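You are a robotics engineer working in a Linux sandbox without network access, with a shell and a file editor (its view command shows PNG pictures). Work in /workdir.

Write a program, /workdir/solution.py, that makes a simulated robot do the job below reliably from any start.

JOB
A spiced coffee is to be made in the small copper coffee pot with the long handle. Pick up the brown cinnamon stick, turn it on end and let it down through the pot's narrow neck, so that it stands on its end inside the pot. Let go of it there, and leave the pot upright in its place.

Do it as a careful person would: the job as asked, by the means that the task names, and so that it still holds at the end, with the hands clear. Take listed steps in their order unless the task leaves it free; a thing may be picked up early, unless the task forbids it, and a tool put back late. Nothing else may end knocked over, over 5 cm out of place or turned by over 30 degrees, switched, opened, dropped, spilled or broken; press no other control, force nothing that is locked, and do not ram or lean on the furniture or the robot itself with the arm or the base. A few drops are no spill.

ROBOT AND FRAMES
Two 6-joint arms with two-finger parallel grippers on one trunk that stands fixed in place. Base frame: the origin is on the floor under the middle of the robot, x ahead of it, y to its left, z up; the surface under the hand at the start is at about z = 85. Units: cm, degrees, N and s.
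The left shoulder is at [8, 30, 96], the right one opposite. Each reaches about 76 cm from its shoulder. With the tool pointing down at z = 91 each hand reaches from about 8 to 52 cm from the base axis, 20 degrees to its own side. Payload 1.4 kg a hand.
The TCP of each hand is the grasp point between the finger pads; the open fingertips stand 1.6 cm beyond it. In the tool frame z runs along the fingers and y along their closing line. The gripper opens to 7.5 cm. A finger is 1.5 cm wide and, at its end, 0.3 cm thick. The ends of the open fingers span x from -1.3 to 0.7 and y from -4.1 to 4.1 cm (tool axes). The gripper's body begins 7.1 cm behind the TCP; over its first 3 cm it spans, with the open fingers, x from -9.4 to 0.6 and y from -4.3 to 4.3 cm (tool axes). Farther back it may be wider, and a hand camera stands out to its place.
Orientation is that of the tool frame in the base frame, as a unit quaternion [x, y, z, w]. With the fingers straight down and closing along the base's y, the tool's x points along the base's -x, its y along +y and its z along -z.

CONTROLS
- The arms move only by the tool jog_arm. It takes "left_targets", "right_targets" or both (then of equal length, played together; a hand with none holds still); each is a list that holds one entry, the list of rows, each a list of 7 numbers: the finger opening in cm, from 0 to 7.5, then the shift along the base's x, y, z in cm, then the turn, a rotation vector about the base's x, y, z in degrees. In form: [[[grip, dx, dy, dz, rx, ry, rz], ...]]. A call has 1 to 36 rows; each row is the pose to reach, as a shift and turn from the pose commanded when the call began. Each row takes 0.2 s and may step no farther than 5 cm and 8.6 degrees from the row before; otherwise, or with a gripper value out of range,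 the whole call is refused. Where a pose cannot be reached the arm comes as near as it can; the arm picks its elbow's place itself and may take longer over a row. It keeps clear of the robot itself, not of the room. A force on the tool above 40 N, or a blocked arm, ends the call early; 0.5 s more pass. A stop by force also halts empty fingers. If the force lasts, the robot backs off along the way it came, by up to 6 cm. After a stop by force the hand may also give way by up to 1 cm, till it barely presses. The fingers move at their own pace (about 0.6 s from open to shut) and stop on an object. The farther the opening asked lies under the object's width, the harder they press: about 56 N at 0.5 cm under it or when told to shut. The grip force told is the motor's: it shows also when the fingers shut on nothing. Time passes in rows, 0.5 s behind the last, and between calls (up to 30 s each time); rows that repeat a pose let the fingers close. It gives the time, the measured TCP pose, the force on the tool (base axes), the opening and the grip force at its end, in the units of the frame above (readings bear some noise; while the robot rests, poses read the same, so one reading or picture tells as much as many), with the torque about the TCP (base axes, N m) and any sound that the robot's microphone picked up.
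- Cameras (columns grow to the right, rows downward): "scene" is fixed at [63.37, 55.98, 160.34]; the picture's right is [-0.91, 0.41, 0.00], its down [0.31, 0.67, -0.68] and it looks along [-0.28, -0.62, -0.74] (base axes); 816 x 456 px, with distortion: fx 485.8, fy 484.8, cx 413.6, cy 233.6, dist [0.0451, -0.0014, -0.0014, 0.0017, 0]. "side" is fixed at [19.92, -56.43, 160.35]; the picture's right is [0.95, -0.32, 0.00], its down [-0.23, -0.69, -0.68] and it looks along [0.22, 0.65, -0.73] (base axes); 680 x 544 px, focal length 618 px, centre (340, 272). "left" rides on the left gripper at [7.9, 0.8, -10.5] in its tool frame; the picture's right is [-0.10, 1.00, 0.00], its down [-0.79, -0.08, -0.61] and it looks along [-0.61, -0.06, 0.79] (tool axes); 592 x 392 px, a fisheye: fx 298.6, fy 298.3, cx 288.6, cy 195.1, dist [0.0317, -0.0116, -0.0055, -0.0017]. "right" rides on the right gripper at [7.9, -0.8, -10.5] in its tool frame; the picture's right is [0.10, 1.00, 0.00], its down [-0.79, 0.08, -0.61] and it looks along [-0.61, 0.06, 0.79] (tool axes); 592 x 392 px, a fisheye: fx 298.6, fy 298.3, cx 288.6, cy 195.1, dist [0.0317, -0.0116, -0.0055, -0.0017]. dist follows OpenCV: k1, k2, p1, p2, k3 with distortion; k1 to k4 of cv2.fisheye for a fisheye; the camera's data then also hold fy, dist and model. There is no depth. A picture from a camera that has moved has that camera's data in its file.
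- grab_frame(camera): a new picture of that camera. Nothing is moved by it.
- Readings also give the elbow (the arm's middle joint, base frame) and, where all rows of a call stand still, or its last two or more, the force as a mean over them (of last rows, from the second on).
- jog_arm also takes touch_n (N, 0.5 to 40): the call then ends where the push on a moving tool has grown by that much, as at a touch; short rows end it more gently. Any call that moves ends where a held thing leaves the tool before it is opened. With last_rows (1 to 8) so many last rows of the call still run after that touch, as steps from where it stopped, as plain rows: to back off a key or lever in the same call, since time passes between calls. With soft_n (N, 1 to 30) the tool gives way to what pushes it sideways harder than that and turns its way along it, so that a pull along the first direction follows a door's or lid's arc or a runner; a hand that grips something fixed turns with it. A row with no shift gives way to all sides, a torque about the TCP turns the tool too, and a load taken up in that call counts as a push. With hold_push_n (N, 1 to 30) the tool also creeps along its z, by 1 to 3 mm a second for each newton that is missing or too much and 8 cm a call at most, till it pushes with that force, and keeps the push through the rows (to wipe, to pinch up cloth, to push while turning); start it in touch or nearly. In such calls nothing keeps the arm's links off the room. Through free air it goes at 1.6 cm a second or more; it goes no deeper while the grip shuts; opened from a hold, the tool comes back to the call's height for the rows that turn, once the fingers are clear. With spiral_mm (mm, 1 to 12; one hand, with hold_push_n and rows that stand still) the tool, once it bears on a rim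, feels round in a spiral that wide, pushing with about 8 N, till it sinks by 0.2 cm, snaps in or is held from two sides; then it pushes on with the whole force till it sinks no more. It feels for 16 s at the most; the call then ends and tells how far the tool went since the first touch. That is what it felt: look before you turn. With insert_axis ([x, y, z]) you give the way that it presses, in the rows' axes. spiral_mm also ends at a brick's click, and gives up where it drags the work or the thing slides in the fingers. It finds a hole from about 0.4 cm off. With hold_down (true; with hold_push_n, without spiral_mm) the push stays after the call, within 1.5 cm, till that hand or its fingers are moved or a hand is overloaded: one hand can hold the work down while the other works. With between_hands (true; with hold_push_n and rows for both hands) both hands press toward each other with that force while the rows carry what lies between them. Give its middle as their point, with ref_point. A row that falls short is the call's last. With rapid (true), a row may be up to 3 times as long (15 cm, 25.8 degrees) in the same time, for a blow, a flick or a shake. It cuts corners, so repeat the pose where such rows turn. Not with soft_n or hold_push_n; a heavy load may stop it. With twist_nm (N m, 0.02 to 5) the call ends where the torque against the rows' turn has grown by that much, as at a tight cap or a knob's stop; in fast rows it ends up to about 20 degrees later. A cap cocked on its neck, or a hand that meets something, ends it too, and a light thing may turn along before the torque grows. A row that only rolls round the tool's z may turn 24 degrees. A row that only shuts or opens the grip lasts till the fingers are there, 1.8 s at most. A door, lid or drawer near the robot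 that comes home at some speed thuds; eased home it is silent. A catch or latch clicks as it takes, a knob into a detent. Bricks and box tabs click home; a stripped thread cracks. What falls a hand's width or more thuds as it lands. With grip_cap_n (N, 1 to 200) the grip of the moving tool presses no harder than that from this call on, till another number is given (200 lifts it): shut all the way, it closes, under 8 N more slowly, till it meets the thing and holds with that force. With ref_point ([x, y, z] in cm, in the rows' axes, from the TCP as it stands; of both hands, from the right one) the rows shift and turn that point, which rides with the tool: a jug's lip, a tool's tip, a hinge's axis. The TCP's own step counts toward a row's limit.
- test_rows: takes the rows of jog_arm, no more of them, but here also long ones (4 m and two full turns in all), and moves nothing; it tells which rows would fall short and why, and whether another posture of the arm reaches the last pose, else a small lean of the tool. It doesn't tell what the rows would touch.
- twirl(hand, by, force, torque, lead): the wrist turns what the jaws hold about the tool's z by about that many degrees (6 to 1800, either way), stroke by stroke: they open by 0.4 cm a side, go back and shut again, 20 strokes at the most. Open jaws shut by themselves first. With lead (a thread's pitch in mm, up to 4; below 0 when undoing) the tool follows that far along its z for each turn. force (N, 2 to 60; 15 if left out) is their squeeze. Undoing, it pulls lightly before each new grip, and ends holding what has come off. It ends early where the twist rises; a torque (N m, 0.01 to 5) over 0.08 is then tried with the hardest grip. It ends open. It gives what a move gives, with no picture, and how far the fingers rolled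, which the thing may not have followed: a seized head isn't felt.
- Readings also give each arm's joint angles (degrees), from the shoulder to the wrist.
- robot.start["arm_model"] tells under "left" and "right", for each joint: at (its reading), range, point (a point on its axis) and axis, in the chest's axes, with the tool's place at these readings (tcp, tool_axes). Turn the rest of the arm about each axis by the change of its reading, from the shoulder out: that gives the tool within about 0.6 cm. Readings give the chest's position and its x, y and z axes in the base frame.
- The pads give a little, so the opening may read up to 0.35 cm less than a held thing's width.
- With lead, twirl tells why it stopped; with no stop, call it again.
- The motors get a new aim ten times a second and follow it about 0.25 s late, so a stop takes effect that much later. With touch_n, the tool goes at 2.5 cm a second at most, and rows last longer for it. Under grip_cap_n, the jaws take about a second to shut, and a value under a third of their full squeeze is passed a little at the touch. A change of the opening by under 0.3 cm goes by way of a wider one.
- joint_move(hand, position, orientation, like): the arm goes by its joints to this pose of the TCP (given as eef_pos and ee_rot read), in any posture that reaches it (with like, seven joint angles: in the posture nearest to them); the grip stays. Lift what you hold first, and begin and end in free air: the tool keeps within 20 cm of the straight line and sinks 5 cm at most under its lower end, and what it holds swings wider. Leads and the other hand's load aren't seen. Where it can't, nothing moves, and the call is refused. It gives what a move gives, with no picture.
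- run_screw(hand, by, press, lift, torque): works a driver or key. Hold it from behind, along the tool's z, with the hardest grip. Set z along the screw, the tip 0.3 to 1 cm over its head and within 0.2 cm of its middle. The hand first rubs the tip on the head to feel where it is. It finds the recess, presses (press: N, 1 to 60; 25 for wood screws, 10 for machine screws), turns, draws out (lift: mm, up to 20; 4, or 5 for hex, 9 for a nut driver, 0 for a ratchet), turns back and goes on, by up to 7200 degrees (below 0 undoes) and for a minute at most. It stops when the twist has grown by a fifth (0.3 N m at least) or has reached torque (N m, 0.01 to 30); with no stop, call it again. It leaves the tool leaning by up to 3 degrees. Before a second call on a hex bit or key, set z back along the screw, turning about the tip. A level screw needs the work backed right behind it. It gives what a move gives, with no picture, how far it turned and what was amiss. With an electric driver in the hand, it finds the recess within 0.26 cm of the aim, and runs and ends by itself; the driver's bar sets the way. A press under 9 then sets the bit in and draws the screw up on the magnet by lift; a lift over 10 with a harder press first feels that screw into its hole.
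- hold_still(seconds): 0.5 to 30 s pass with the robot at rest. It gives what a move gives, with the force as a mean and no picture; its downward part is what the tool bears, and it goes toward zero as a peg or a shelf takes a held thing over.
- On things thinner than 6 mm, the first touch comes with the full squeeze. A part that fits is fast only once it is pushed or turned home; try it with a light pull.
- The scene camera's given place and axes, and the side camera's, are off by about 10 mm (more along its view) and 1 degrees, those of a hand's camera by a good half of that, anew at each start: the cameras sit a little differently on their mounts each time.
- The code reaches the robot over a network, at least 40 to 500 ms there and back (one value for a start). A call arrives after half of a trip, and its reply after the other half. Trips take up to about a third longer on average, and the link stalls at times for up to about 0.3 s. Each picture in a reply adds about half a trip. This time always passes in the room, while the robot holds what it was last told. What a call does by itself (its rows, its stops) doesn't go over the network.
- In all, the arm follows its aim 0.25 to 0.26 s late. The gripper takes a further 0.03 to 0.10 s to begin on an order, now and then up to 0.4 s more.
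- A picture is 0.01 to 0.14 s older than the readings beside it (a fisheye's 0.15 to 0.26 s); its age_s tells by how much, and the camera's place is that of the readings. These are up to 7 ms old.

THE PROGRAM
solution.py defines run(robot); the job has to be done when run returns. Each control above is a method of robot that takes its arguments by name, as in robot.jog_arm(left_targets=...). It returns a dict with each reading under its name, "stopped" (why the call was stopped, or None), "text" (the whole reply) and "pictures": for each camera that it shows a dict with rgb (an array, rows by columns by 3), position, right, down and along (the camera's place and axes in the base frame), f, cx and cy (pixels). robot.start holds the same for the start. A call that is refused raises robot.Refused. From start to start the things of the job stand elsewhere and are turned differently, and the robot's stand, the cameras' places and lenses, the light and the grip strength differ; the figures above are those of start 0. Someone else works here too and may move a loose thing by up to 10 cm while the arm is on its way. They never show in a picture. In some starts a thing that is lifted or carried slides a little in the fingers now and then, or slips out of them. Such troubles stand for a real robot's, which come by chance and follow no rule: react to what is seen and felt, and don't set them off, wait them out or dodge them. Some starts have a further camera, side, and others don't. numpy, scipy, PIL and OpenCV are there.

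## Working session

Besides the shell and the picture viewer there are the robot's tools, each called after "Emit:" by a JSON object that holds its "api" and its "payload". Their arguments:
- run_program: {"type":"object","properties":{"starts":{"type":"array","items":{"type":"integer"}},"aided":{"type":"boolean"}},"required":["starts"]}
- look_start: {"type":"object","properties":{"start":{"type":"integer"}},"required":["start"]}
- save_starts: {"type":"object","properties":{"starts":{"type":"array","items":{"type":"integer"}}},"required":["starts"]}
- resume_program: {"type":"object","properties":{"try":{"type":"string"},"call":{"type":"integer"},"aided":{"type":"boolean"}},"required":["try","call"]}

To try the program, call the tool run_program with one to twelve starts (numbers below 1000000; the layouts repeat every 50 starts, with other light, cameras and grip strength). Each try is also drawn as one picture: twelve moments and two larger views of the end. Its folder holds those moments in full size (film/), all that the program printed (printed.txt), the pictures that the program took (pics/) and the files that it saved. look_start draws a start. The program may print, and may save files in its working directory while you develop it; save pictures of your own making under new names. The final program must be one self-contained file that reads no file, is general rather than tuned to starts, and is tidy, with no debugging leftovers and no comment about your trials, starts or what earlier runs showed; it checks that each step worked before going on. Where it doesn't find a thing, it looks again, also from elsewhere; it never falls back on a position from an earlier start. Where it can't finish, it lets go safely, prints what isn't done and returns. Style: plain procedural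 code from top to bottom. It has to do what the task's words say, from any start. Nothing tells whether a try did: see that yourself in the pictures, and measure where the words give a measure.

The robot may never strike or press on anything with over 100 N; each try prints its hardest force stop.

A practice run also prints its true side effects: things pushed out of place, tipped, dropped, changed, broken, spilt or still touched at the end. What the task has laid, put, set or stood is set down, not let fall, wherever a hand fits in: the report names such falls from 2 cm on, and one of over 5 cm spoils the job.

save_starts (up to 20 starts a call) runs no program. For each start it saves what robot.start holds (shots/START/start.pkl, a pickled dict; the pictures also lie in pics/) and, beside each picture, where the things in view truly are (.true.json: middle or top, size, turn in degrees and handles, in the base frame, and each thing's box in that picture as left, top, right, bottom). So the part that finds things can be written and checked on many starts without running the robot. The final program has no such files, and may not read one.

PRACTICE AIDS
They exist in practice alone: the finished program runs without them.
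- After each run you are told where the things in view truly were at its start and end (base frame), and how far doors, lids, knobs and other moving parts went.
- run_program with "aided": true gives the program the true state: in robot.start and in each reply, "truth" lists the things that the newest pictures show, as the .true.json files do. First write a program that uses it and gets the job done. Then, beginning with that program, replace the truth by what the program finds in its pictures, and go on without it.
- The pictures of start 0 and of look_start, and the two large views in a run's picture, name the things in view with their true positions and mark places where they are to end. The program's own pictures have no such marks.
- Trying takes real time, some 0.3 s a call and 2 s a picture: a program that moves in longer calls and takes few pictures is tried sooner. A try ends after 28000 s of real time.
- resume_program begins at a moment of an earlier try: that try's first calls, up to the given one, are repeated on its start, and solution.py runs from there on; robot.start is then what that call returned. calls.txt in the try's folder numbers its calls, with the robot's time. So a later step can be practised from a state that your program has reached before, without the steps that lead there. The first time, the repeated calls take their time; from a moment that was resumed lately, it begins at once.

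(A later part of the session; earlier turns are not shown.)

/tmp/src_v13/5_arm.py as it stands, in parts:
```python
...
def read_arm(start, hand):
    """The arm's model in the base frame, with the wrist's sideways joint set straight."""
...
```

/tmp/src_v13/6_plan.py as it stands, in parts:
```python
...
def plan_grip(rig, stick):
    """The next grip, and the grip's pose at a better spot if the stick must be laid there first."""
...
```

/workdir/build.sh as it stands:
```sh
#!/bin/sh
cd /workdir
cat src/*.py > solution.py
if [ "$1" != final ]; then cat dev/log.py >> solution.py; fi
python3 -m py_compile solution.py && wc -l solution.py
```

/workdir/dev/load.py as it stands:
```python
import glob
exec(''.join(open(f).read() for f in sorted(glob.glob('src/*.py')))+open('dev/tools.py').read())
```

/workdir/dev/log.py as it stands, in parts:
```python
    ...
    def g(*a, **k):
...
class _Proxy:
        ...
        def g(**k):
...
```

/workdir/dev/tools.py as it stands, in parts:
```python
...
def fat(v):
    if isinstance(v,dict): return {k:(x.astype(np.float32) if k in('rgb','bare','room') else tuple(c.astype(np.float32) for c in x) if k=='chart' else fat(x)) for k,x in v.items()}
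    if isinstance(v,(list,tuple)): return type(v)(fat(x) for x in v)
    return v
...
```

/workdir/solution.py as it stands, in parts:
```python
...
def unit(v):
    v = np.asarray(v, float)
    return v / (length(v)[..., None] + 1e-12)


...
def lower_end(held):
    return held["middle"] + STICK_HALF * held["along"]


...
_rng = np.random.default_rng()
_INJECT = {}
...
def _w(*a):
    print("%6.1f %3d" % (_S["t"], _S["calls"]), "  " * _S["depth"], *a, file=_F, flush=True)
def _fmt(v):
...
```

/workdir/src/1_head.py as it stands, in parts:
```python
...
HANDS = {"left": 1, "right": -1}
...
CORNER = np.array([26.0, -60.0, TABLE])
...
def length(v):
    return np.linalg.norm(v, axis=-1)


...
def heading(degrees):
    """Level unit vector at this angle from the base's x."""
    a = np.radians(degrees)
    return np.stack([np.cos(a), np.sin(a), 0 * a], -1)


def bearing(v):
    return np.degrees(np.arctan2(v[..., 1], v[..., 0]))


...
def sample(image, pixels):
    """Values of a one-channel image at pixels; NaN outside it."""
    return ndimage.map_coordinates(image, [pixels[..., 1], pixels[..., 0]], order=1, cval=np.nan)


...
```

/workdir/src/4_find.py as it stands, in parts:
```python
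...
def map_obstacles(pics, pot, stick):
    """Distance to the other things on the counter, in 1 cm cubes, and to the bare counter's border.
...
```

Emit:
{"api": "run_program", "payload": {"starts": [124,127,129,101,105,107,108,109,113,114,116,117], "aided": true}}

```text
start 124: the program ran to its end; ended at 129 s after 62 calls; force stops 0; side effects: none; picture: runs/016_start124/film.png
truly, at the start (base frame, cm): cinnamon stick middle [54.7, 14.3, 85.6], turned 103.0 degrees; copper coffee pot middle [47.1, -9.5, 90.4], turned -47.0 degrees; brass mortar middle [67.0, 30.0, 89.6], turned -180.0 degrees; coffee cup middle [64.2, -17.0, 87.5], turned -180.0 degrees; spirit burner middle [68.2, -37.0, 89.7], turned -90.0 degrees; wick snuffer middle [66.5, -45.1, 86.2], turned 10.0 degrees; brass pestle middle [69.7, 11.0, 86.7], turned -90.0 degrees; nut cracker middle [68.0, 55.0, 88.4], turned -90.0 degrees; brass weight middle [80.0, 19.0, 86.3], turned -90.0 degrees; garlic clove middle [83.0, 33.1, 86.1], turned 180.0 degrees; brass weight middle [80.0, 13.5, 86.7], turned -90.0 degrees; saucer middle [83.0, 35.0, 85.8], turned -180.0 degrees; garlic clove middle [83.0, 34.9, 86.1], turned 180.0 degrees; garlic clove middle [83.0, 36.7, 86.1], turned 180.0 degrees
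truly, at the end (base frame, cm): cinnamon stick middle [44.6, -6.4, 89.3], turned -27.0 degrees; copper coffee pot middle [47.1, -9.5, 90.4], turned -47.0 degrees; brass mortar middle [67.0, 30.0, 89.6], turned -180.0 degrees; coffee cup middle [64.2, -17.0, 87.5], turned -180.0 degrees; wick snuffer middle [66.5, -45.1, 86.2], turned 10.0 degrees; spirit burner middle [68.2, -37.0, 89.7], turned -90.0 degrees
truly, parts that move: cracker lever turns from -80 (shut) to 0 (open) degrees: -80 at the start, -80 to -80 on the way, -80 at the end; right balance pan turns from -9 (shut) to 9 (open) degrees: 0 at the start, 0 to 0 on the way, 0 at the end; left balance pan turns from -9 (shut) to 9 (open) degrees: 0 at the start, 0 to 0 on the way, 0 at the end; balance beam turns from -7 (shut) to 7 (open) degrees: 0 at the start, 0 to 0 on the way, 0 at the end; cutlery chest second drawer slides from 0 (shut) to 359 (open) mm: 0 at the start, 0 to 0 on the way, 0 at the end
The cinnamon stick stands in the pot.

start 127: the program ran to its end; ended at 142 s after 67 calls; force stops 0; side effects: none; picture: runs/016_start127/film.png
truly, at the start (base frame, cm): cinnamon stick middle [48.9, 17.8, 85.6], turned 85.0 degrees; copper coffee pot middle [54.1, -5.2, 90.4], turned 46.0 degrees; brass mortar middle [72.0, 30.0, 89.6], turned -180.0 degrees; coffee cup middle [69.2, -17.0, 87.5], turned -180.0 degrees; wick snuffer middle [71.5, -45.1, 86.2], turned 10.0 degrees; spirit burner middle [73.2, -37.0, 89.7], turned -90.0 degrees; brass pestle middle [74.7, 11.0, 86.7], turned -90.0 degrees; nut cracker middle [73.0, 55.0, 88.4], turned -90.0 degrees; cutlery chest second drawer middle [62.4, 13.3, 56.2], slid to 0.0 (shut 0.0, open 35.9)
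truly, at the end (base frame, cm): cinnamon stick middle [50.7, -8.8, 89.4], turned 167.0 degrees; copper coffee pot middle [54.1, -5.3, 90.4], turned 45.0 degrees
truly, parts that move: cutlery chest second drawer slides from 0 (shut) to 359 (open) mm: 0 at the start, 0 to 0 on the way, 0 at the end; cutlery chest top drawer slides from 0 (shut) to 359 (open) mm: 0 at the start, 0 to 0 on the way, 0 at the end; crockery cupboard left drawer slides from 0 (shut) to 359 (open) mm: 0 at the start, 0 to 0 on the way, 0 at the end
The cinnamon stick stands in the pot.

start 129: the program ran to its end; ended at 297 s after 123 calls; force stops 0; side effects: none; picture: runs/016_start129/film.png
truly, at the start (base frame, cm): cinnamon stick middle [58.8, 10.8, 85.6], turned -14.0 degrees; copper coffee pot middle [57.2, -1.6, 90.4], turned -89.0 degrees; wick snuffer middle [71.5, -40.1, 86.2], turned 10.0 degrees; brass mortar middle [72.0, 35.0, 89.6], turned -180.0 degrees; spirit burner middle [73.2, -32.0, 89.7], turned -90.0 degrees; coffee cup middle [69.2, -12.0, 87.5], turned -180.0 degrees; brass pestle middle [74.7, 16.0, 86.7], turned -90.0 degrees; cutlery chest second drawer middle [62.4, 18.3, 56.2], slid to 0.0 (shut 0.0, open 35.9)
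truly, at the end (base frame, cm): cinnamon stick middle [56.6, 4.4, 89.2], turned -49.0 degrees; copper coffee pot middle [57.2, -1.5, 90.4], turned -90.0 degrees
truly, parts that move: cutlery chest second drawer slides from 0 (shut) to 359 (open) mm: 0 at the start, 0 to 0 on the way, 0 at the end; cutlery chest top drawer slides from 0 (shut) to 359 (open) mm: 0 at the start, 0 to 0 on the way, 0 at the end; balance beam turns from -7 (shut) to 7 (open) degrees: 0 at the start, 0 to 0 on the way, 0 at the end; left balance pan turns from -9 (shut) to 9 (open) degrees: 0 at the start, 0 to 0 on the way, 0 at the end; crockery cupboard left drawer slides from 0 (shut) to 359 (open) mm: 0 at the start, 0 to 0 on the way, 0 at the end; right balance pan turns from -9 (shut) to 9 (open) degrees: 0 at the start, 0 to 0 on the way, 0 at the end
The cinnamon stick stands in the pot.

start 101: the program ran to its end; ended at 215 s after 107 calls; force stops 0; side effects: none; picture: runs/016_start101/film.png
truly, at the start (base frame, cm): cinnamon stick middle [69.2, 3.7, 85.6], turned -171.0 degrees; copper coffee pot middle [59.6, -23.8, 90.4], turned 161.0 degrees; crockery cupboard left drawer middle [68.1, -34.7, 72.1], slid to 0.0 (shut 0.0, open 35.9); cutlery chest top drawer middle [67.5, 13.3, 72.0], slid to 0.0 (shut 0.0, open 35.9); brass mortar middle [77.0, 30.0, 89.6], turned -180.0 degrees; coffee cup middle [74.2, -17.0, 87.5], turned -180.0 degrees; wick snuffer middle [76.5, -45.1, 86.2], turned 10.0 degrees; spirit burner middle [78.2, -37.0, 89.7], turned -90.0 degrees; brass pestle middle [79.7, 11.0, 86.7], turned -90.0 degrees
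truly, at the end (base frame, cm): cinnamon stick middle [65.4, -24.9, 89.2], turned 20.0 degrees; copper coffee pot middle [59.6, -23.8, 90.4], turned 161.0 degrees
truly, parts that move: crockery cupboard left drawer slides from 0 (shut) to 359 (open) mm: 0 at the start, 0 to 0 on the way, 0 at the end; cutlery chest top drawer slides from 0 (shut) to 359 (open) mm: 0 at the start, 0 to 0 on the way, 0 at the end; balance beam turns from -7 (shut) to 7 (open) degrees: 0 at the start, 0 to 0 on the way, 0 at the end; right balance pan turns from -9 (shut) to 9 (open) degrees: 0 at the start, 0 to 0 on the way, 0 at the end; left balance pan turns from -9 (shut) to 9 (open) degrees: 0 at the start, 0 to 0 on the way, 0 at the end; cutlery chest second drawer slides from 0 (shut) to 359 (open) mm: 0 at the start, 0 to 0 on the way, 0 at the end; press ram slides from 0 (shut) to 93 (open) mm: 0 at the start, 0 to 0 on the way, 0 at the end
The cinnamon stick stands in the pot.

start 105: the program ran to its end; ended at 249 s after 109 calls; force stops 0; side effects: none; picture: runs/016_start105/film.png
truly, at the start (base frame, cm): cinnamon stick middle [60.0, 1.7, 85.6], turned 6.0 degrees; copper coffee pot middle [46.6, -9.6, 90.4], turned 47.0 degrees; coffee cup middle [69.2, -22.0, 87.5], turned -180.0 degrees; brass mortar middle [72.0, 25.0, 89.6], turned -180.0 degrees; spirit burner middle [73.2, -42.0, 89.7], turned -90.0 degrees; wick snuffer middle [71.5, -50.1, 86.2], turned 10.0 degrees; nut cracker middle [73.0, 50.0, 88.4], turned -90.0 degrees; brass pestle middle [74.7, 6.0, 86.7], turned -90.0 degrees; vegetable cupboard right drawer middle [63.1, 56.3, 61.6], slid to 0.0 (shut 0.0, open 35.9)
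truly, at the end (base frame, cm): cinnamon stick middle [43.4, -13.1, 89.4], turned 140.0 degrees; copper coffee pot middle [46.6, -9.6, 90.4], turned 46.0 degrees
truly, parts that move: vegetable cupboard right drawer slides from 0 (shut) to 359 (open) mm: 0 at the start, 0 to 0 on the way, 0 at the end; cracker lever turns from -80 (shut) to 0 (open) degrees: -80 at the start, -80 to -80 on the way, -80 at the end; cutlery chest top drawer slides from 0 (shut) to 359 (open) mm: 0 at the start, 0 to 0 on the way, 0 at the end; balance beam turns from -7 (shut) to 7 (open) degrees: 0 at the start, 0 to 0 on the way, 0 at the end; left balance pan turns from -9 (shut) to 9 (open) degrees: 0 at the start, 0 to 0 on the way, 0 at the end; cutlery chest second drawer slides from 0 (shut) to 359 (open) mm: 0 at the start, 0 to 0 on the way, 0 at the end; crockery cupboard left drawer slides from 0 (shut) to 359 (open) mm: 0 at the start, 0 to 0 on the way, 0 at the end
The cinnamon stick stands in the pot.

start 107: the program ran to its end; ended at 234 s after 109 calls; force stops 0; side effects: none; picture: runs/016_start107/film.png
truly, at the start (base frame, cm): cinnamon stick middle [56.7, 17.2, 85.6], turned 147.0 degrees; copper coffee pot middle [59.7, -18.5, 90.4], turned -79.0 degrees; crockery cupboard left drawer middle [68.1, -39.7, 72.1], slid to 0.0 (shut 0.0, open 35.9); coffee cup middle [74.2, -22.0, 87.5], turned -180.0 degrees; brass mortar middle [77.0, 25.0, 89.6], turned -180.0 degrees; cutlery chest top drawer middle [67.5, 8.3, 72.0], slid to 0.0 (shut 0.0, open 35.9); spirit burner middle [78.2, -42.0, 89.7], turned -90.0 degrees; wick snuffer middle [76.5, -50.1, 86.2], turned 10.0 degrees; nut cracker middle [78.0, 50.0, 88.4],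 turned -90.0 degrees
truly, at the end (base frame, cm): cinnamon stick middle [59.3, -12.5, 89.3], turned 67.0 degrees; copper coffee pot middle [59.7, -18.5, 90.4], turned -79.0 degrees
truly, parts that move: crockery cupboard left drawer slides from 0 (shut) to 359 (open) mm: 0 at the start, 0 to 0 on the way, 0 at the end; cutlery chest top drawer slides from 0 (shut) to 359 (open) mm: 0 at the start, 0 to 0 on the way, 0 at the end; cutlery chest second drawer slides from 0 (shut) to 359 (open) mm: 0 at the start, 0 to 0 on the way, 0 at the end
The cinnamon stick stands in the pot.

start 108: the program ran to its end; ended at 215 s after 102 calls; force stops 0; side effects: none; picture: runs/016_start108/film.png
truly, at the start (base frame, cm): cinnamon stick middle [48.5, 21.8, 85.6], turned 170.0 degrees; copper coffee pot middle [54.4, 3.9, 90.4], turned 109.0 degrees; brass mortar middle [72.0, 30.0, 89.6], turned -180.0 degrees; coffee cup middle [69.2, -17.0, 87.5], turned -180.0 degrees; wick snuffer middle [71.5, -45.1, 86.2], turned 10.0 degrees; spirit burner middle [73.2, -37.0, 89.7], turned -90.0 degrees; brass pestle middle [74.7, 11.0, 86.7], turned -90.0 degrees; nut cracker middle [73.0, 55.0, 88.4], turned -90.0 degrees; cutlery chest second drawer middle [62.4, 13.3, 56.2], slid to 0.0 (shut 0.0, open 35.9)
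truly, at the end (base frame, cm): cinnamon stick middle [56.6, -2.0, 89.3], turned -53.0 degrees; copper coffee pot middle [54.4, 3.9, 90.4], turned 109.0 degrees
truly, parts that move: cutlery chest second drawer slides from 0 (shut) to 359 (open) mm: 0 at the start, 0 to 0 on the way, 0 at the end; cutlery chest top drawer slides from 0 (shut) to 359 (open) mm: 0 at the start, 0 to 0 on the way, 0 at the end; crockery cupboard left drawer slides from 0 (shut) to 359 (open) mm: 0 at the start, 0 to 0 on the way, 0 at the end; right balance pan turns from -9 (shut) to 9 (open) degrees: 0 at the start, 0 to 0 on the way, 0 at the end; balance beam turns from -7 (shut) to 7 (open) degrees: 0 at the start, 0 to 0 on the way, 0 at the end
The cinnamon stick stands in the pot.

start 109: the program ran to its end; ended at 227 s after 104 calls; force stops 0; side effects: none; picture: runs/016_start109/film.png
truly, at the start (base frame, cm): cinnamon stick middle [57.0, 8.5, 85.6], turned -142.0 degrees; copper coffee pot middle [55.8, -19.9, 90.4], turned -113.0 degrees; brass mortar middle [72.0, 30.0, 89.6], turned -180.0 degrees; coffee cup middle [69.2, -17.0, 87.5], turned -180.0 degrees; wick snuffer middle [71.5, -45.1, 86.2], turned 10.0 degrees; spirit burner middle [73.2, -37.0, 89.7], turned -90.0 degrees; brass pestle middle [74.7, 11.0, 86.7], turned -90.0 degrees; nut cracker middle [73.0, 55.0, 88.4], turned -90.0 degrees; cutlery chest second drawer middle [62.4, 13.3, 56.2], slid to 0.0 (shut 0.0, open 35.9)
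truly, at the end (base frame, cm): cinnamon stick middle [58.3, -14.2, 89.2], turned 50.0 degrees; copper coffee pot middle [55.8, -19.9, 90.4], turned -113.0 degrees
truly, parts that move: cutlery chest second drawer slides from 0 (shut) to 359 (open) mm: 0 at the start, 0 to 0 on the way, 0 at the end; crockery cupboard left drawer slides from 0 (shut) to 359 (open) mm: 0 at the start, 0 to 0 on the way, 0 at the end; cutlery chest top drawer slides from 0 (shut) to 359 (open) mm: 0 at the start, 0 to 0 on the way, 0 at the end; balance beam turns from -7 (shut) to 7 (open) degrees: 0 at the start, 0 to 0 on the way, 0 at the end; right balance pan turns from -9 (shut) to 9 (open) degrees: 0 at the start, 0 to 0 on the way, 0 at the end
The cinnamon stick stands in the pot.

start 113: the program ran to its end; ended at 223 s after 105 calls; force stops 0; side effects: none; picture: runs/016_start113/film.png
truly, at the start (base frame, cm): cinnamon stick middle [49.2, 20.5, 85.6], turned 35.0 degrees; copper coffee pot middle [55.4, 0.4, 90.4], turned 91.0 degrees; brass mortar middle [67.0, 30.0, 89.6], turned -180.0 degrees; coffee cup middle [64.2, -17.0, 87.5], turned -180.0 degrees; spirit burner middle [68.2, -37.0, 89.7], turned -90.0 degrees; wick snuffer middle [66.5, -45.1, 86.2], turned 10.0 degrees; brass pestle middle [69.7, 11.0, 86.7], turned -90.0 degrees; nut cracker middle [68.0, 55.0, 88.4], turned -90.0 degrees; cutlery chest second drawer middle [57.4, 13.3, 56.2], slid to 0.0 (shut 0.0, open 35.9); brass weight middle [80.0, 19.0, 86.3], turned -90.0 degrees; garlic clove middle [83.0, 33.1, 86.1], turned 180.0 degrees; saucer middle [83.0, 35.0, 85.8], turned -180.0 degrees; garlic clove middle [83.0, 34.9, 86.1], turned 180.0 degrees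; brass weight middle [80.0, 13.5, 86.7], turned -90.0 degrees; garlic clove middle [83.0, 36.7, 86.1], turned 180.0 degrees
truly, at the end (base frame, cm): cinnamon stick middle [56.2, -5.7, 89.3], turned 114.0 degrees; copper coffee pot middle [55.4, 0.4, 90.4], turned 91.0 degrees; coffee cup middle [64.2, -17.0, 87.5], turned -180.0 degrees; brass mortar middle [67.0, 30.0, 89.6], turned -180.0 degrees; wick snuffer middle [66.5, -45.1, 86.2], turned 10.0 degrees; spirit burner middle [68.2, -37.0, 89.7], turned -90.0 degrees
truly, parts that move: cutlery chest second drawer slides from 0 (shut) to 359 (open) mm: 0 at the start, 0 to 0 on the way, 0 at the end; cracker lever turns from -80 (shut) to 0 (open) degrees: -80 at the start, -80 to -80 on the way, -80 at the end; right balance pan turns from -9 (shut) to 9 (open) degrees: 0 at the start, 0 to 0 on the way, 0 at the end; left balance pan turns from -9 (shut) to 9 (open) degrees: 0 at the start, 0 to 0 on the way, 0 at the end; balance beam turns from -7 (shut) to 7 (open) degrees: 0 at the start, 0 to 0 on the way, 0 at the end
The cinnamon stick stands in the pot.

start 114: the program ran to its end; ended at 208 s after 99 calls; force stops 0; side effects: none; picture: runs/016_start114/film.png
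truly, at the start (base frame, cm): cinnamon stick middle [56.9, 12.9, 85.6], turned 109.0 degrees; copper coffee pot middle [43.9, -19.1, 90.4], turned 173.0 degrees; coffee cup middle [64.2, -22.0, 87.5], turned -180.0 degrees; brass mortar middle [67.0, 25.0, 89.6], turned -180.0 degrees; spirit burner middle [68.2, -42.0, 89.7], turned -90.0 degrees; wick snuffer middle [66.5, -50.1, 86.2], turned 10.0 degrees; nut cracker middle [68.0, 50.0, 88.4], turned -90.0 degrees; brass pestle middle [69.7, 6.0, 86.7], turned -90.0 degrees; vegetable cupboard right drawer middle [58.1, 56.3, 61.6], slid to 0.0 (shut 0.0, open 35.9); cracker lever middle [68.0, 59.1, 101.8], turned to -80.0 degrees (shut -80.0, open 0.0); cutlery chest second drawer middle [57.4, 8.3, 56.2], slid to 0.0 (shut 0.0, open 35.9); saucer middle [83.0, 30.0, 85.8], turned -180.0 degrees; brass weight middle [80.0, 14.0, 86.3], turned -90.0 degrees; garlic clove middle [83.0, 29.9, 86.1], turned 180.0 degrees; garlic clove middle [83.0, 31.7, 86.1], turned 180.0 degrees; garlic clove middle [83.0, 28.1, 86.1], turned 180.0 degrees
truly, at the end (base frame, cm): cinnamon stick middle [50.0, -19.3, 89.2], turned -171.0 degrees; copper coffee pot middle [43.9, -19.0, 90.4], turned 173.0 degrees; coffee cup middle [64.2, -22.0, 87.5], turned -180.0 degrees; brass mortar middle [67.0, 25.0, 89.6], turned -180.0 degrees; spirit burner middle [68.2, -42.0, 89.7], turned -90.0 degrees
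truly, parts that move: vegetable cupboard right drawer slides from 0 (shut) to 359 (open) mm: 0 at the start, 0 to 0 on the way, 0 at the end; cracker lever turns from -80 (shut) to 0 (open) degrees: -80 at the start, -80 to -80 on the way, -80 at the end; cutlery chest second drawer slides from 0 (shut) to 359 (open) mm: 0 at the start, 0 to 0 on the way, 0 at the end; right balance pan turns from -9 (shut) to 9 (open) degrees: 0 at the start, 0 to 0 on the way, 0 at the end; left balance pan turns from -9 (shut) to 9 (open) degrees: 0 at the start, 0 to 0 on the way, 0 at the end; balance beam turns from -7 (shut) to 7 (open) degrees: 0 at the start, 0 to 0 on the way, 0 at the end
The cinnamon stick stands in the pot.

start 116: the program ran to its end; ended at 229 s after 106 calls; force stops 0; side effects: none; picture: runs/016_start116/film.png
truly, at the start (base frame, cm): cinnamon stick middle [46.8, 11.2, 85.6], turned 176.0 degrees; copper coffee pot middle [56.9, -23.3, 90.4], turned -13.0 degrees; crockery cupboard left drawer middle [68.1, -39.7, 72.1], slid to 0.0 (shut 0.0, open 35.9); coffee cup middle [74.2, -22.0, 87.5], turned -180.0 degrees; brass mortar middle [77.0, 25.0, 89.6], turned -180.0 degrees; cutlery chest top drawer middle [67.5, 8.3, 72.0], slid to 0.0 (shut 0.0, open 35.9); spirit burner middle [78.2, -42.0, 89.7], turned -90.0 degrees; wick snuffer middle [76.5, -50.1, 86.2], turned 10.0 degrees; nut cracker middle [78.0, 50.0, 88.4], turned -90.0 degrees
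truly, at the end (base frame, cm): cinnamon stick middle [50.8, -22.3, 89.1], turned -155.0 degrees; copper coffee pot middle [56.6, -23.3, 90.4], turned -15.0 degrees
truly, parts that move: crockery cupboard left drawer slides from 0 (shut) to 359 (open) mm: 0 at the start, 0 to 0 on the way, 0 at the end; cutlery chest top drawer slides from 0 (shut) to 359 (open) mm: 0 at the start, 0 to 0 on the way, 0 at the end; cutlery chest second drawer slides from 0 (shut) to 359 (open) mm: 0 at the start, 0 to 0 on the way, 0 at the end
The cinnamon stick stands in the pot.

start 117: the program ran to its end; ended at 218 s after 104 calls; force stops 0; side effects: none; picture: runs/016_start117/film.png
truly, at the start (base frame, cm): cinnamon stick middle [54.4, 21.0, 85.6], turned 16.0 degrees; copper coffee pot middle [53.5, -13.4, 90.4], turned -178.0 degrees; wick snuffer middle [71.5, -40.1, 86.2], turned 10.0 degrees; brass mortar middle [72.0, 35.0, 89.6], turned -180.0 degrees; spirit burner middle [73.2, -32.0, 89.7], turned -90.0 degrees; coffee cup middle [69.2, -12.0, 87.5], turned -180.0 degrees; brass pestle middle [74.7, 16.0, 86.7], turned -90.0 degrees; cutlery chest second drawer middle [62.4, 18.3, 56.2], slid to 0.0 (shut 0.0, open 35.9)
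truly, at the end (base frame, cm): cinnamon stick middle [59.4, -12.4, 89.2], turned -141.0 degrees; copper coffee pot middle [53.5, -13.4, 90.4], turned -178.0 degrees
truly, parts that move: cutlery chest second drawer slides from 0 (shut) to 359 (open) mm: 0 at the start, 0 to 0 on the way, 0 at the end; cutlery chest top drawer slides from 0 (shut) to 359 (open) mm: 0 at the start, 0 to 0 on the way, 0 at the end; crockery cupboard left drawer slides from 0 (shut) to 359 (open) mm: 0 at the start, 0 to 0 on the way, 0 at the end; right balance pan turns from -9 (shut) to 9 (open) degrees: 0 at the start, 0 to 0 on the way, 0 at the end
The cinnamon stick stands in the pot.
```

```bash
cd /workdir; python3 dev/sum.py 016 | cut -c1-300; cat > dev/reloc.py <<'E'
# offline: how often is there no plan after the pot or the stick has been moved by up to 10 cm?
import os
os.environ['OMP_NUM_THREADS']='1'; os.environ['OPENBLAS_NUM_THREADS']='1'
exec(open('dev/load.py').read())
cv2.setNumThreads(1)
from multiprocessing import Pool
def one(f):
    pics,pot,st=fat(pickle.load(open(f,'rb'))); n=int(f.split('/')[-1].split('_')[0]); rng=np.random.default_rng(n)
    room,border=map_obstacles(pics,pot,st)
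    start=pickle.load(open(f'shots/{n}/start.pkl','rb'))
    rig={'room':room,'border':border}
    for h in HANDS: rig[h]=dict(read_arm(start,h),shift=np.zeros(3),twist=np.eye(3),mount=(np.array([7.9,.8*HANDS[h],-10.5]),None))
    out=[]
    B=lambda P: np.nan_to_num(sample(border,(np.reshape(P,(-1,3))-CORNER)[:,1::-1])).min()
    while len(out)<10:
        d=heading(rng.uniform(0,360))*rng.uniform(5,10); which=len(out)%2
        p=dict(pot,foot=pot['foot']+d*(which==0),handle=pot['handle']+rng.uniform(-10,10))
        s=dict(middle=st['middle']+d*which,along=heading(bearing(st['along'])+rng.uniform(-10,10)))
        line=s['middle']+np.outer([-4,0,4],s['along'])
        if B(p['foot'])<4.5 or B(line)<2 or length(line-p['foot']).min()<4.5: continue
        rig['pot']=p
        try: g,l=plan_grip(rig,s); c=g['cost']+(l['cost'] if l else 0)
        except RuntimeError: c=np.inf
        out.append((c,n,'pot stick'.split()[which],p['foot'][:2].round(),round(p['handle']),s['middle'][:2].round(),round(bearing(s['along']))))
    return out
with Pool(2) as p: R=sum(p.map(one,sorted(glob.glob('/tmp/surv/*_1.pkl'))),[])
print(len(R))
for r in sorted(R,key=lambda r:-r[0])[:22]: print('%.0f'%r[0],*r[1:])
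E
time python3 dev/reloc.py
```

```text
016_start101 214.5s Lrelay r[18, 0] s-45 c[9, 4] | REND r[0] s30 c[3] | o | REL z89.6 off0.4 lean4 | o => z89.2 lean3
016_start105 248.8s Lrelay r[10, 0] s-38 c[3, 4] | REND r[0] s30 c[4] | o | REL z89.4 off0.4 lean1 | o => z89.4 lean0
016_start107 234.3s Lrelay r[0, 0] s-22 c[0, 6] | REND r[0] s30 c[5] | o | REL z89.4 off0.6 lean8 | o => z89.3 lean15
016_start108 215.3s Lrelay r[0, 0] s0 c[0, 3] | LEND r[0] s30 c[3] | o | REL z89.5 off0.6 lean9 | o => z89.3 lean17
016_start109 227.1s Lrelay r[2, 0] s-38 c[1, 4] | REND r[0] s30 c[3] | o | REL z89.4 off0.6 lean8 | o => z89.2 lean17
016_start113 222.9s Lrelay r[0, 0] s-8 c[0, 4] | LEND r[0] s30 c[4] | o | REL z89.4 off0.6 lean5 | o => z89.3 lean15
016_start114 207.7s Lrelay r[-4, 0] s-22 c[1, 3] | REND r[0] s30 c[3] | o | REL z89.4 off0.4 lean6 | o => z89.2 lean17
016_start116 229.1s Lrelay r[0, 0] s-22 c[0, 4] | REND r[0] s30 c[3] | o | REL z89.5 off0.4 lean2 | o => z89.1 lean22
016_start117 217.9s Lrelay r[0, 0] s-15 c[0, 4] | REND r[0] s30 c[3] | o | REL z89.4 off0.4 lean9 | o => z89.2 lean13
016_start124 129.0s LEND r[0] s30 c[3] | o | REL z89.4 off0.4 lean2 | o => z89.3 lean12
016_start127 141.6s LEND r[0] s30 c[6] | o | REL z89.5 off0.3 lean0 | o => z89.4 lean0
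016_start129 297.2s Lrelay r[10, 0] s-45 c[5, 6] | [29]hid | LEND r[0] s30 c[5] | o | REL z89.4 off0.3 lean3 | o | nostand | [121]hid => z89.2 lean21
240
inf 10 stick [ 50. -23.] 355 [71.  6.] 85
42 5 pot [50. -8.] 51 [60.  2.] 4
29 28 stick [ 36. -17.] 12 [65.  7.] 55
28 11 stick [ 45. -17.] 9 [66. -4.] 134
26 10 stick [ 50. -23.] 354 [68. 22.] 101
26 5 stick [ 44. -13.] 46 [58. -7.] 8
25 5 stick [ 44. -13.] 46 [62. -4.] 12
25 28 stick [ 36. -17.] 25 [64. 10.] 59
24 21 stick [64. -8.] 112 [62.  7.] 159
24 21 stick [64. -8.] 116 [65.  7.] 153
23 21 pot [65. -2.] 119 [63. 12.] 159
23 21 stick [64. -8.] 104 [71. 10.] 166
23 11 stick [ 45. -17.] -1 [69. -8.] 132
22 11 stick [ 45. -17.] -1 [ 68. -10.] 122
22 23 stick [57. -5.] 169 [68. 24.] 69
21 8 pot [51.  8.] 104 [48. 22.] 176
20 14 pot [ 46. -24.] 167 [57. 13.] 115
20 28 pot [ 44. -14.] 27 [61.  2.] 55
19 12 stick [ 51. -27.] 49 [69. 12.] 138
19 5 pot [ 50. -11.] 46 [60.  2.] -3
18 21 pot [ 63. -15.] 111 [63. 12.] 160
18 10 pot [ 44. -21.] 359 [66. 13.] 89
real	1m55.566s
user	3m37.256s
sys	0m3.616s
```

```bash
cd /workdir && ./build.sh; cat >> solution.py <<'E'
_INJECT.update(noside=bool(_rng.integers(0, 3)))
END_SLANT, END_SHIFT = float(_rng.choice([15, 20, 45, 50])), float(_rng.choice([-3.0, -1.5]))
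_w("INJECT", _INJECT, END_SLANT, END_SHIFT)
_pu = pick_up
def pick_up(rig, grip):
    _pu(rig, grip)
    if grip["slant"] == END_SLANT and grip["shift"] == END_SHIFT:
        _w("REAL", _fmt(rig["held"]), lower_end(rig["held"]))
        rig["held"] = {"middle": np.array([1.5, 0, 2.3]), "along": unit([0.87, 0, 0.49])}
E
```

```text
1259 solution.py
```

Emit:
{"api": "run_program", "payload": {"starts": [150,152,165,168,169,172,175,176], "aided": true}}

```text
start 150: the program ran to its end; ended at 1328 s after 452 calls; force stops 0; side effects: none; picture: runs/017_start150/film.png
truly, at the start (base frame, cm): cinnamon stick middle [55.9, 21.4, 85.6], turned -71.0 degrees; copper coffee pot middle [48.0, -6.4, 90.4], turned -116.0 degrees; brass mortar middle [72.0, 30.0, 89.6], turned -180.0 degrees; coffee cup middle [69.2, -17.0, 87.5], turned -180.0 degrees; wick snuffer middle [71.5, -45.1, 86.2], turned 10.0 degrees; spirit burner middle [73.2, -37.0, 89.7], turned -90.0 degrees; brass pestle middle [74.7, 11.0, 86.7], turned -90.0 degrees; nut cracker middle [73.0, 55.0, 88.4], turned -90.0 degrees; cutlery chest second drawer middle [62.4, 13.3, 56.2], slid to 0.0 (shut 0.0, open 35.9)
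truly, at the end (base frame, cm): cinnamon stick middle [55.9, 21.4, 85.6], turned -71.0 degrees; copper coffee pot middle [48.0, -6.4, 90.4], turned -116.0 degrees
truly, parts that move: cutlery chest second drawer slides from 0 (shut) to 359 (open) mm: 0 at the start, 0 to 0 on the way, 0 at the end; crockery cupboard left drawer slides from 0 (shut) to 359 (open) mm: 0 at the start, 0 to 0 on the way, 0 at the end; cutlery chest top drawer slides from 0 (shut) to 359 (open) mm: 0 at the start, 0 to 0 on the way, 0 at the end; cracker lever turns from -80 (shut) to 0 (open) degrees: -80 at the start, -80 to -80 on the way, -80 at the end; left balance pan turns from -9 (shut) to 9 (open) degrees: 0 at the start, 0 to 0 on the way, 0 at the end; press ram slides from 0 (shut) to 93 (open) mm: 0 at the start, 0 to 0 on the way, 0 at the end; right balance pan turns from -9 (shut) to 9 (open) degrees: 0 at the start, 0 to 0 on the way, 0 at the end
Trouble: the fingers did not get hold of the stick
Trouble: the fingers did not get hold of the stick
Trouble: the fingers did not get hold of the stick
Trouble: the fingers did not get hold of the stick
Trouble: the fingers did not get hold of the stick
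Trouble: the fingers did not get hold of the stick
Trouble: the fingers did not get hold of the stick
Trouble: the fingers did not get hold of the stick
Trouble: the fingers did not get hold of the stick
Trouble: the fingers did not get hold of the stick
Not done: the stick is not seen standing in the pot.

start 152: the program ran to its end; ended at 261 s after 109 calls; force stops 0; side effects: none; picture: runs/017_start152/film.png
truly, at the start (base frame, cm): cinnamon stick middle [44.1, 16.7, 85.6], turned -24.0 degrees; copper coffee pot middle [50.4, -18.7, 90.4], turned -39.0 degrees; crockery cupboard left drawer middle [63.1, -29.7, 72.1], slid to 0.0 (shut 0.0, open 35.9); cutlery chest top drawer middle [62.5, 18.3, 72.0], slid to 0.0 (shut 0.0, open 35.9); wick snuffer middle [71.5, -40.1, 86.2], turned 10.0 degrees; brass mortar middle [72.0, 35.0, 89.6], turned -180.0 degrees; spirit burner middle [73.2, -32.0, 89.7], turned -90.0 degrees; coffee cup middle [69.2, -12.0, 87.5], turned -180.0 degrees; brass pestle middle [74.7, 16.0, 86.7], turned -90.0 degrees; cutlery chest second drawer middle [62.4, 18.3, 56.2], slid to 0.0 (shut 0.0, open 35.9); crockery cupboard right drawer middle [63.1, -61.5, 72.1], slid to 0.0 (shut 0.0, open 35.9)
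truly, at the end (base frame, cm): cinnamon stick middle [47.1, -16.3, 89.4], turned 149.0 degrees; copper coffee pot middle [50.0, -18.8, 90.4], turned -41.0 degrees
truly, parts that move: crockery cupboard left drawer slides from 0 (shut) to 359 (open) mm: 0 at the start, 0 to 0 on the way, 0 at the end; cutlery chest top drawer slides from 0 (shut) to 359 (open) mm: 0 at the start, 0 to 0 on the way, 0 at the end; cutlery chest second drawer slides from 0 (shut) to 359 (open) mm: 0 at the start, 0 to 0 on the way, 0 at the end; crockery cupboard right drawer slides from 0 (shut) to 359 (open) mm: 0 at the start, 0 to 0 on the way, 0 at the end
The cinnamon stick stands in the pot.

start 165: the program ran to its end; ended at 143 s after 68 calls; force stops 0; side effects: none; picture: runs/017_start165/film.png
truly, at the start (base frame, cm): cinnamon stick middle [44.7, 6.2, 85.6], turned 46.0 degrees; copper coffee pot middle [52.4, -18.2, 90.4], turned -110.0 degrees; wick snuffer middle [71.5, -40.1, 86.2], turned 10.0 degrees; brass mortar middle [72.0, 35.0, 89.6], turned -180.0 degrees; spirit burner middle [73.2, -32.0, 89.7], turned -90.0 degrees; coffee cup middle [69.2, -12.0, 87.5], turned -180.0 degrees; brass pestle middle [74.7, 16.0, 86.7], turned -90.0 degrees; cutlery chest second drawer middle [62.4, 18.3, 56.2], slid to 0.0 (shut 0.0, open 35.9); crockery cupboard right drawer middle [63.1, -61.5, 72.1], slid to 0.0 (shut 0.0, open 35.9)
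truly, at the end (base frame, cm): cinnamon stick middle [55.0, -14.1, 89.2], turned 141.0 degrees; copper coffee pot middle [52.4, -18.2, 90.4], turned -110.0 degrees
truly, parts that move: cutlery chest second drawer slides from 0 (shut) to 359 (open) mm: 0 at the start, 0 to 0 on the way, 0 at the end; crockery cupboard right drawer slides from 0 (shut) to 359 (open) mm: 0 at the start, 0 to 0 on the way, 0 at the end; cutlery chest top drawer slides from 0 (shut) to 359 (open) mm: 0 at the start, 0 to 0 on the way, 0 at the end; crockery cupboard left drawer slides from 0 (shut) to 359 (open) mm: 0 at the start, 0 to 0 on the way, 0 at the end
The cinnamon stick stands in the pot.

start 168: the program ran to its end; ended at 143 s after 62 calls; force stops 0; side effects: none; picture: runs/017_start168/film.png
truly, at the start (base frame, cm): cinnamon stick middle [54.3, -7.6, 85.6], turned 89.0 degrees; copper coffee pot middle [47.6, -32.4, 90.4], turned -121.0 degrees; brass mortar middle [67.0, 25.0, 89.6], turned -180.0 degrees; cutlery chest top drawer middle [57.5, 8.3, 72.0], slid to 0.0 (shut 0.0, open 35.9); crockery cupboard left drawer middle [58.1, -39.7, 72.1], slid to 0.0 (shut 0.0, open 35.9); coffee cup middle [64.2, -22.0, 87.5], turned -180.0 degrees; nut cracker middle [68.0, 50.0, 88.4], turned -90.0 degrees; brass pestle middle [69.7, 6.0, 86.7], turned -90.0 degrees; spirit burner middle [68.2, -42.0, 89.7], turned -90.0 degrees; wick snuffer middle [66.5, -50.1, 86.2], turned 10.0 degrees; vegetable cupboard right drawer middle [58.1, 56.3, 61.6], slid to 0.0 (shut 0.0, open 35.9); cutlery chest second drawer middle [57.4, 8.3, 56.2], slid to 0.0 (shut 0.0, open 35.9); cracker lever middle [68.0, 59.1, 101.8], turned to -80.0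 degrees (shut -80.0, open 0.0); brass weight middle [80.0, 14.0, 86.3], turned -90.0 degrees; saucer middle [83.0, 30.0, 85.8], turned -180.0 degrees; garlic clove middle [83.0, 29.9, 86.1], turned 180.0 degrees
truly, at the end (base frame, cm): cinnamon stick middle [51.2, -28.3, 89.2], turned 172.0 degrees; copper coffee pot middle [47.6, -32.4, 90.4], turned -121.0 degrees; coffee cup middle [64.2, -22.0, 87.5], turned -180.0 degrees; brass mortar middle [67.0, 25.0, 89.6], turned -180.0 degrees
truly, parts that move: cutlery chest top drawer slides from 0 (shut) to 359 (open) mm: 0 at the start, 0 to 0 on the way, 0 at the end; crockery cupboard left drawer slides from 0 (shut) to 359 (open) mm: 0 at the start, 0 to 0 on the way, 0 at the end; vegetable cupboard right drawer slides from 0 (shut) to 359 (open) mm: 0 at the start, 0 to 0 on the way, 0 at the end; cutlery chest second drawer slides from 0 (shut) to 359 (open) mm: 0 at the start, 0 to 0 on the way, 0 at the end; cracker lever turns from -80 (shut) to 0 (open) degrees: -80 at the start, -80 to -80 on the way, -80 at the end; right balance pan turns from -9 (shut) to 9 (open) degrees: 0 at the start, 0 to 0 on the way, 0 at the end; left balance pan turns from -9 (shut) to 9 (open) degrees: 0 at the start, 0 to 0 on the way, 0 at the end; balance beam turns from -7 (shut) to 7 (open) degrees: 0 at the start, 0 to 0 on the way, 0 at the end
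The cinnamon stick stands in the pot.

start 169: the program ran to its end; ended at 627 s after 303 calls; force stops 0; side effects: none; picture: runs/017_start169/film.png
truly, at the start (base frame, cm): cinnamon stick middle [46.6, 8.9, 85.6], turned 15.0 degrees; copper coffee pot middle [57.9, -10.7, 90.4], turned 175.0 degrees; crockery cupboard left drawer middle [68.1, -34.7, 72.1], slid to 0.0 (shut 0.0, open 35.9); cutlery chest top drawer middle [67.5, 13.3, 72.0], slid to 0.0 (shut 0.0, open 35.9); coffee cup middle [74.2, -17.0, 87.5], turned -180.0 degrees; brass mortar middle [77.0, 30.0, 89.6], turned -180.0 degrees; wick snuffer middle [76.5, -45.1, 86.2], turned 10.0 degrees; spirit burner middle [78.2, -37.0, 89.7], turned -90.0 degrees; brass pestle middle [79.7, 11.0, 86.7], turned -90.0 degrees
truly, at the end (base frame, cm): cinnamon stick middle [64.2, -11.1, 89.2], turned -180.0 degrees; copper coffee pot middle [57.9, -10.7, 90.4], turned 175.0 degrees
truly, parts that move: crockery cupboard left drawer slides from 0 (shut) to 359 (open) mm: 0 at the start, 0 to 0 on the way, 0 at the end; cutlery chest top drawer slides from 0 (shut) to 359 (open) mm: 0 at the start, 0 to 0 on the way, 0 at the end; cutlery chest second drawer slides from 0 (shut) to 359 (open) mm: 0 at the start, 0 to 0 on the way, 0 at the end; right balance pan turns from -9 (shut) to 9 (open) degrees: 0 at the start, 0 to 0 on the way, 0 at the end; balance beam turns from -7 (shut) to 7 (open) degrees: 0 at the start, 0 to 0 on the way, 0 at the end; press ram slides from 0 (shut) to 93 (open) mm: 0 at the start, 0 to 0 on the way, 0 at the end; cracker lever turns from -80 (shut) to 0 (open) degrees: -80 at the start, -80 to -80 on the way, -80 at the end
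Trouble: the stick could not be brought over the pot
Trouble: the stick could not be brought over the pot
The cinnamon stick stands in the pot.

start 172: the program ran to its end; ended at 227 s after 105 calls; force stops 0; side effects: none; picture: runs/017_start172/film.png
truly, at the start (base frame, cm): cinnamon stick middle [54.4, 23.5, 85.6], turned -173.0 degrees; copper coffee pot middle [51.0, -7.5, 90.4], turned -68.0 degrees; crockery cupboard left drawer middle [68.1, -34.7, 72.1], slid to 0.0 (shut 0.0, open 35.9); cutlery chest top drawer middle [67.5, 13.3, 72.0], slid to 0.0 (shut 0.0, open 35.9); brass mortar middle [77.0, 30.0, 89.6], turned -180.0 degrees; coffee cup middle [74.2, -17.0, 87.5], turned -180.0 degrees; wick snuffer middle [76.5, -45.1, 86.2], turned 10.0 degrees; spirit burner middle [78.2, -37.0, 89.7], turned -90.0 degrees; brass pestle middle [79.7, 11.0, 86.7], turned -90.0 degrees
truly, at the end (base frame, cm): cinnamon stick middle [49.6, -3.8, 89.3], turned -86.0 degrees; copper coffee pot middle [51.2, -7.3, 90.4], turned -66.0 degrees
truly, parts that move: crockery cupboard left drawer slides from 0 (shut) to 359 (open) mm: 0 at the start, 0 to 0 on the way, 0 at the end; cutlery chest top drawer slides from 0 (shut) to 359 (open) mm: 0 at the start, 0 to 0 on the way, 0 at the end; cutlery chest second drawer slides from 0 (shut) to 359 (open) mm: 0 at the start, 0 to 0 on the way, 0 at the end
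The cinnamon stick stands in the pot.

start 175: the program ran to its end; ended at 227 s after 109 calls; force stops 0; side effects: none; picture: runs/017_start175/film.png
truly, at the start (base frame, cm): cinnamon stick middle [61.9, 6.5, 85.6], turned 126.0 degrees; copper coffee pot middle [58.9, -15.3, 90.4], turned -108.0 degrees; crockery cupboard left drawer middle [78.1, -39.7, 72.1], slid to 0.0 (shut 0.0, open 35.9)
truly, at the end (base frame, cm): cinnamon stick middle [61.1, -9.6, 89.2], turned 50.0 degrees; copper coffee pot middle [58.9, -15.3, 90.4], turned -108.0 degrees
truly, parts that move: crockery cupboard left drawer slides from 0 (shut) to 359 (open) mm: 0 at the start, 0 to 0 on the way, 0 at the end; cutlery chest top drawer slides from 0 (shut) to 359 (open) mm: 0 at the start, 0 to 0 on the way, 0 at the end; cutlery chest second drawer slides from 0 (shut) to 359 (open) mm: 0 at the start, 0 to 0 on the way, 0 at the end
The cinnamon stick stands in the pot.

start 176: the program ran to its end; ended at 1180 s after 442 calls; force stops 0; side effects: none; picture: runs/017_start176/film.png
truly, at the start (base frame, cm): cinnamon stick middle [47.9, 1.9, 85.6], turned -76.0 degrees; copper coffee pot middle [38.2, -13.9, 90.4], turned 137.0 degrees; wick snuffer middle [66.5, -40.1, 86.2], turned 10.0 degrees; brass mortar middle [67.0, 35.0, 89.6], turned -180.0 degrees; spirit burner middle [68.2, -32.0, 89.7], turned -90.0 degrees; coffee cup middle [64.2, -12.0, 87.5], turned -180.0 degrees; brass pestle middle [69.7, 16.0, 86.7], turned -90.0 degrees; cutlery chest second drawer middle [57.4, 18.3, 56.2], slid to 0.0 (shut 0.0, open 35.9); brass weight middle [80.0, 24.0, 86.3], turned -90.0 degrees; nut cracker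 middle [68.0, 60.0, 88.4], turned -90.0 degrees; brass weight middle [80.0, 18.5, 86.7], turned -90.0 degrees; brass weight middle [80.0, 13.0, 87.1], turned -90.0 degrees; garlic clove middle [83.0, 38.1, 86.1], turned 180.0 degrees; saucer middle [83.0, 40.0, 85.8], turned -180.0 degrees; garlic clove middle [83.0, 39.9, 86.1], turned 180.0 degrees
truly, at the end (base frame, cm): cinnamon stick middle [47.9, 1.9, 85.6], turned -76.0 degrees; copper coffee pot middle [38.2, -13.9, 90.4], turned 137.0 degrees; brass mortar middle [67.0, 35.0, 89.6], turned -180.0 degrees; wick snuffer middle [66.5, -40.1, 86.2], turned 10.0 degrees; spirit burner middle [68.2, -32.0, 89.7], turned -90.0 degrees
truly, parts that move: cutlery chest second drawer slides from 0 (shut) to 359 (open) mm: 0 at the start, 0 to 0 on the way, 0 at the end; left balance pan turns from -9 (shut) to 9 (open) degrees: 0 at the start, 0 to 0 on the way, 0 at the end; right balance pan turns from -9 (shut) to 9 (open) degrees: 0 at the start, 0 to 0 on the way, 0 at the end; press ram slides from 0 (shut) to 93 (open) mm: 0 at the start, 0 to 0 on the way, 0 at the end; balance beam turns from -7 (shut) to 7 (open) degrees: 0 at the start, 0 to 0 on the way, 0 at the end; cracker lever turns from -80 (shut) to 0 (open) degrees: -80 at the start, -80 to -80 on the way, -80 at the end
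Trouble: the fingers did not get hold of the stick
Trouble: the fingers did not get hold of the stick
Trouble: the fingers did not get hold of the stick
Trouble: the fingers did not get hold of the stick
Trouble: the fingers did not get hold of the stick
Trouble: the fingers did not get hold of the stick
Trouble: the fingers did not get hold of the stick
Trouble: the fingers did not get hold of the stick
Trouble: the fingers did not get hold of the stick
Trouble: the fingers did not get hold of the stick
Not done: the stick is not seen standing in the pot.
```

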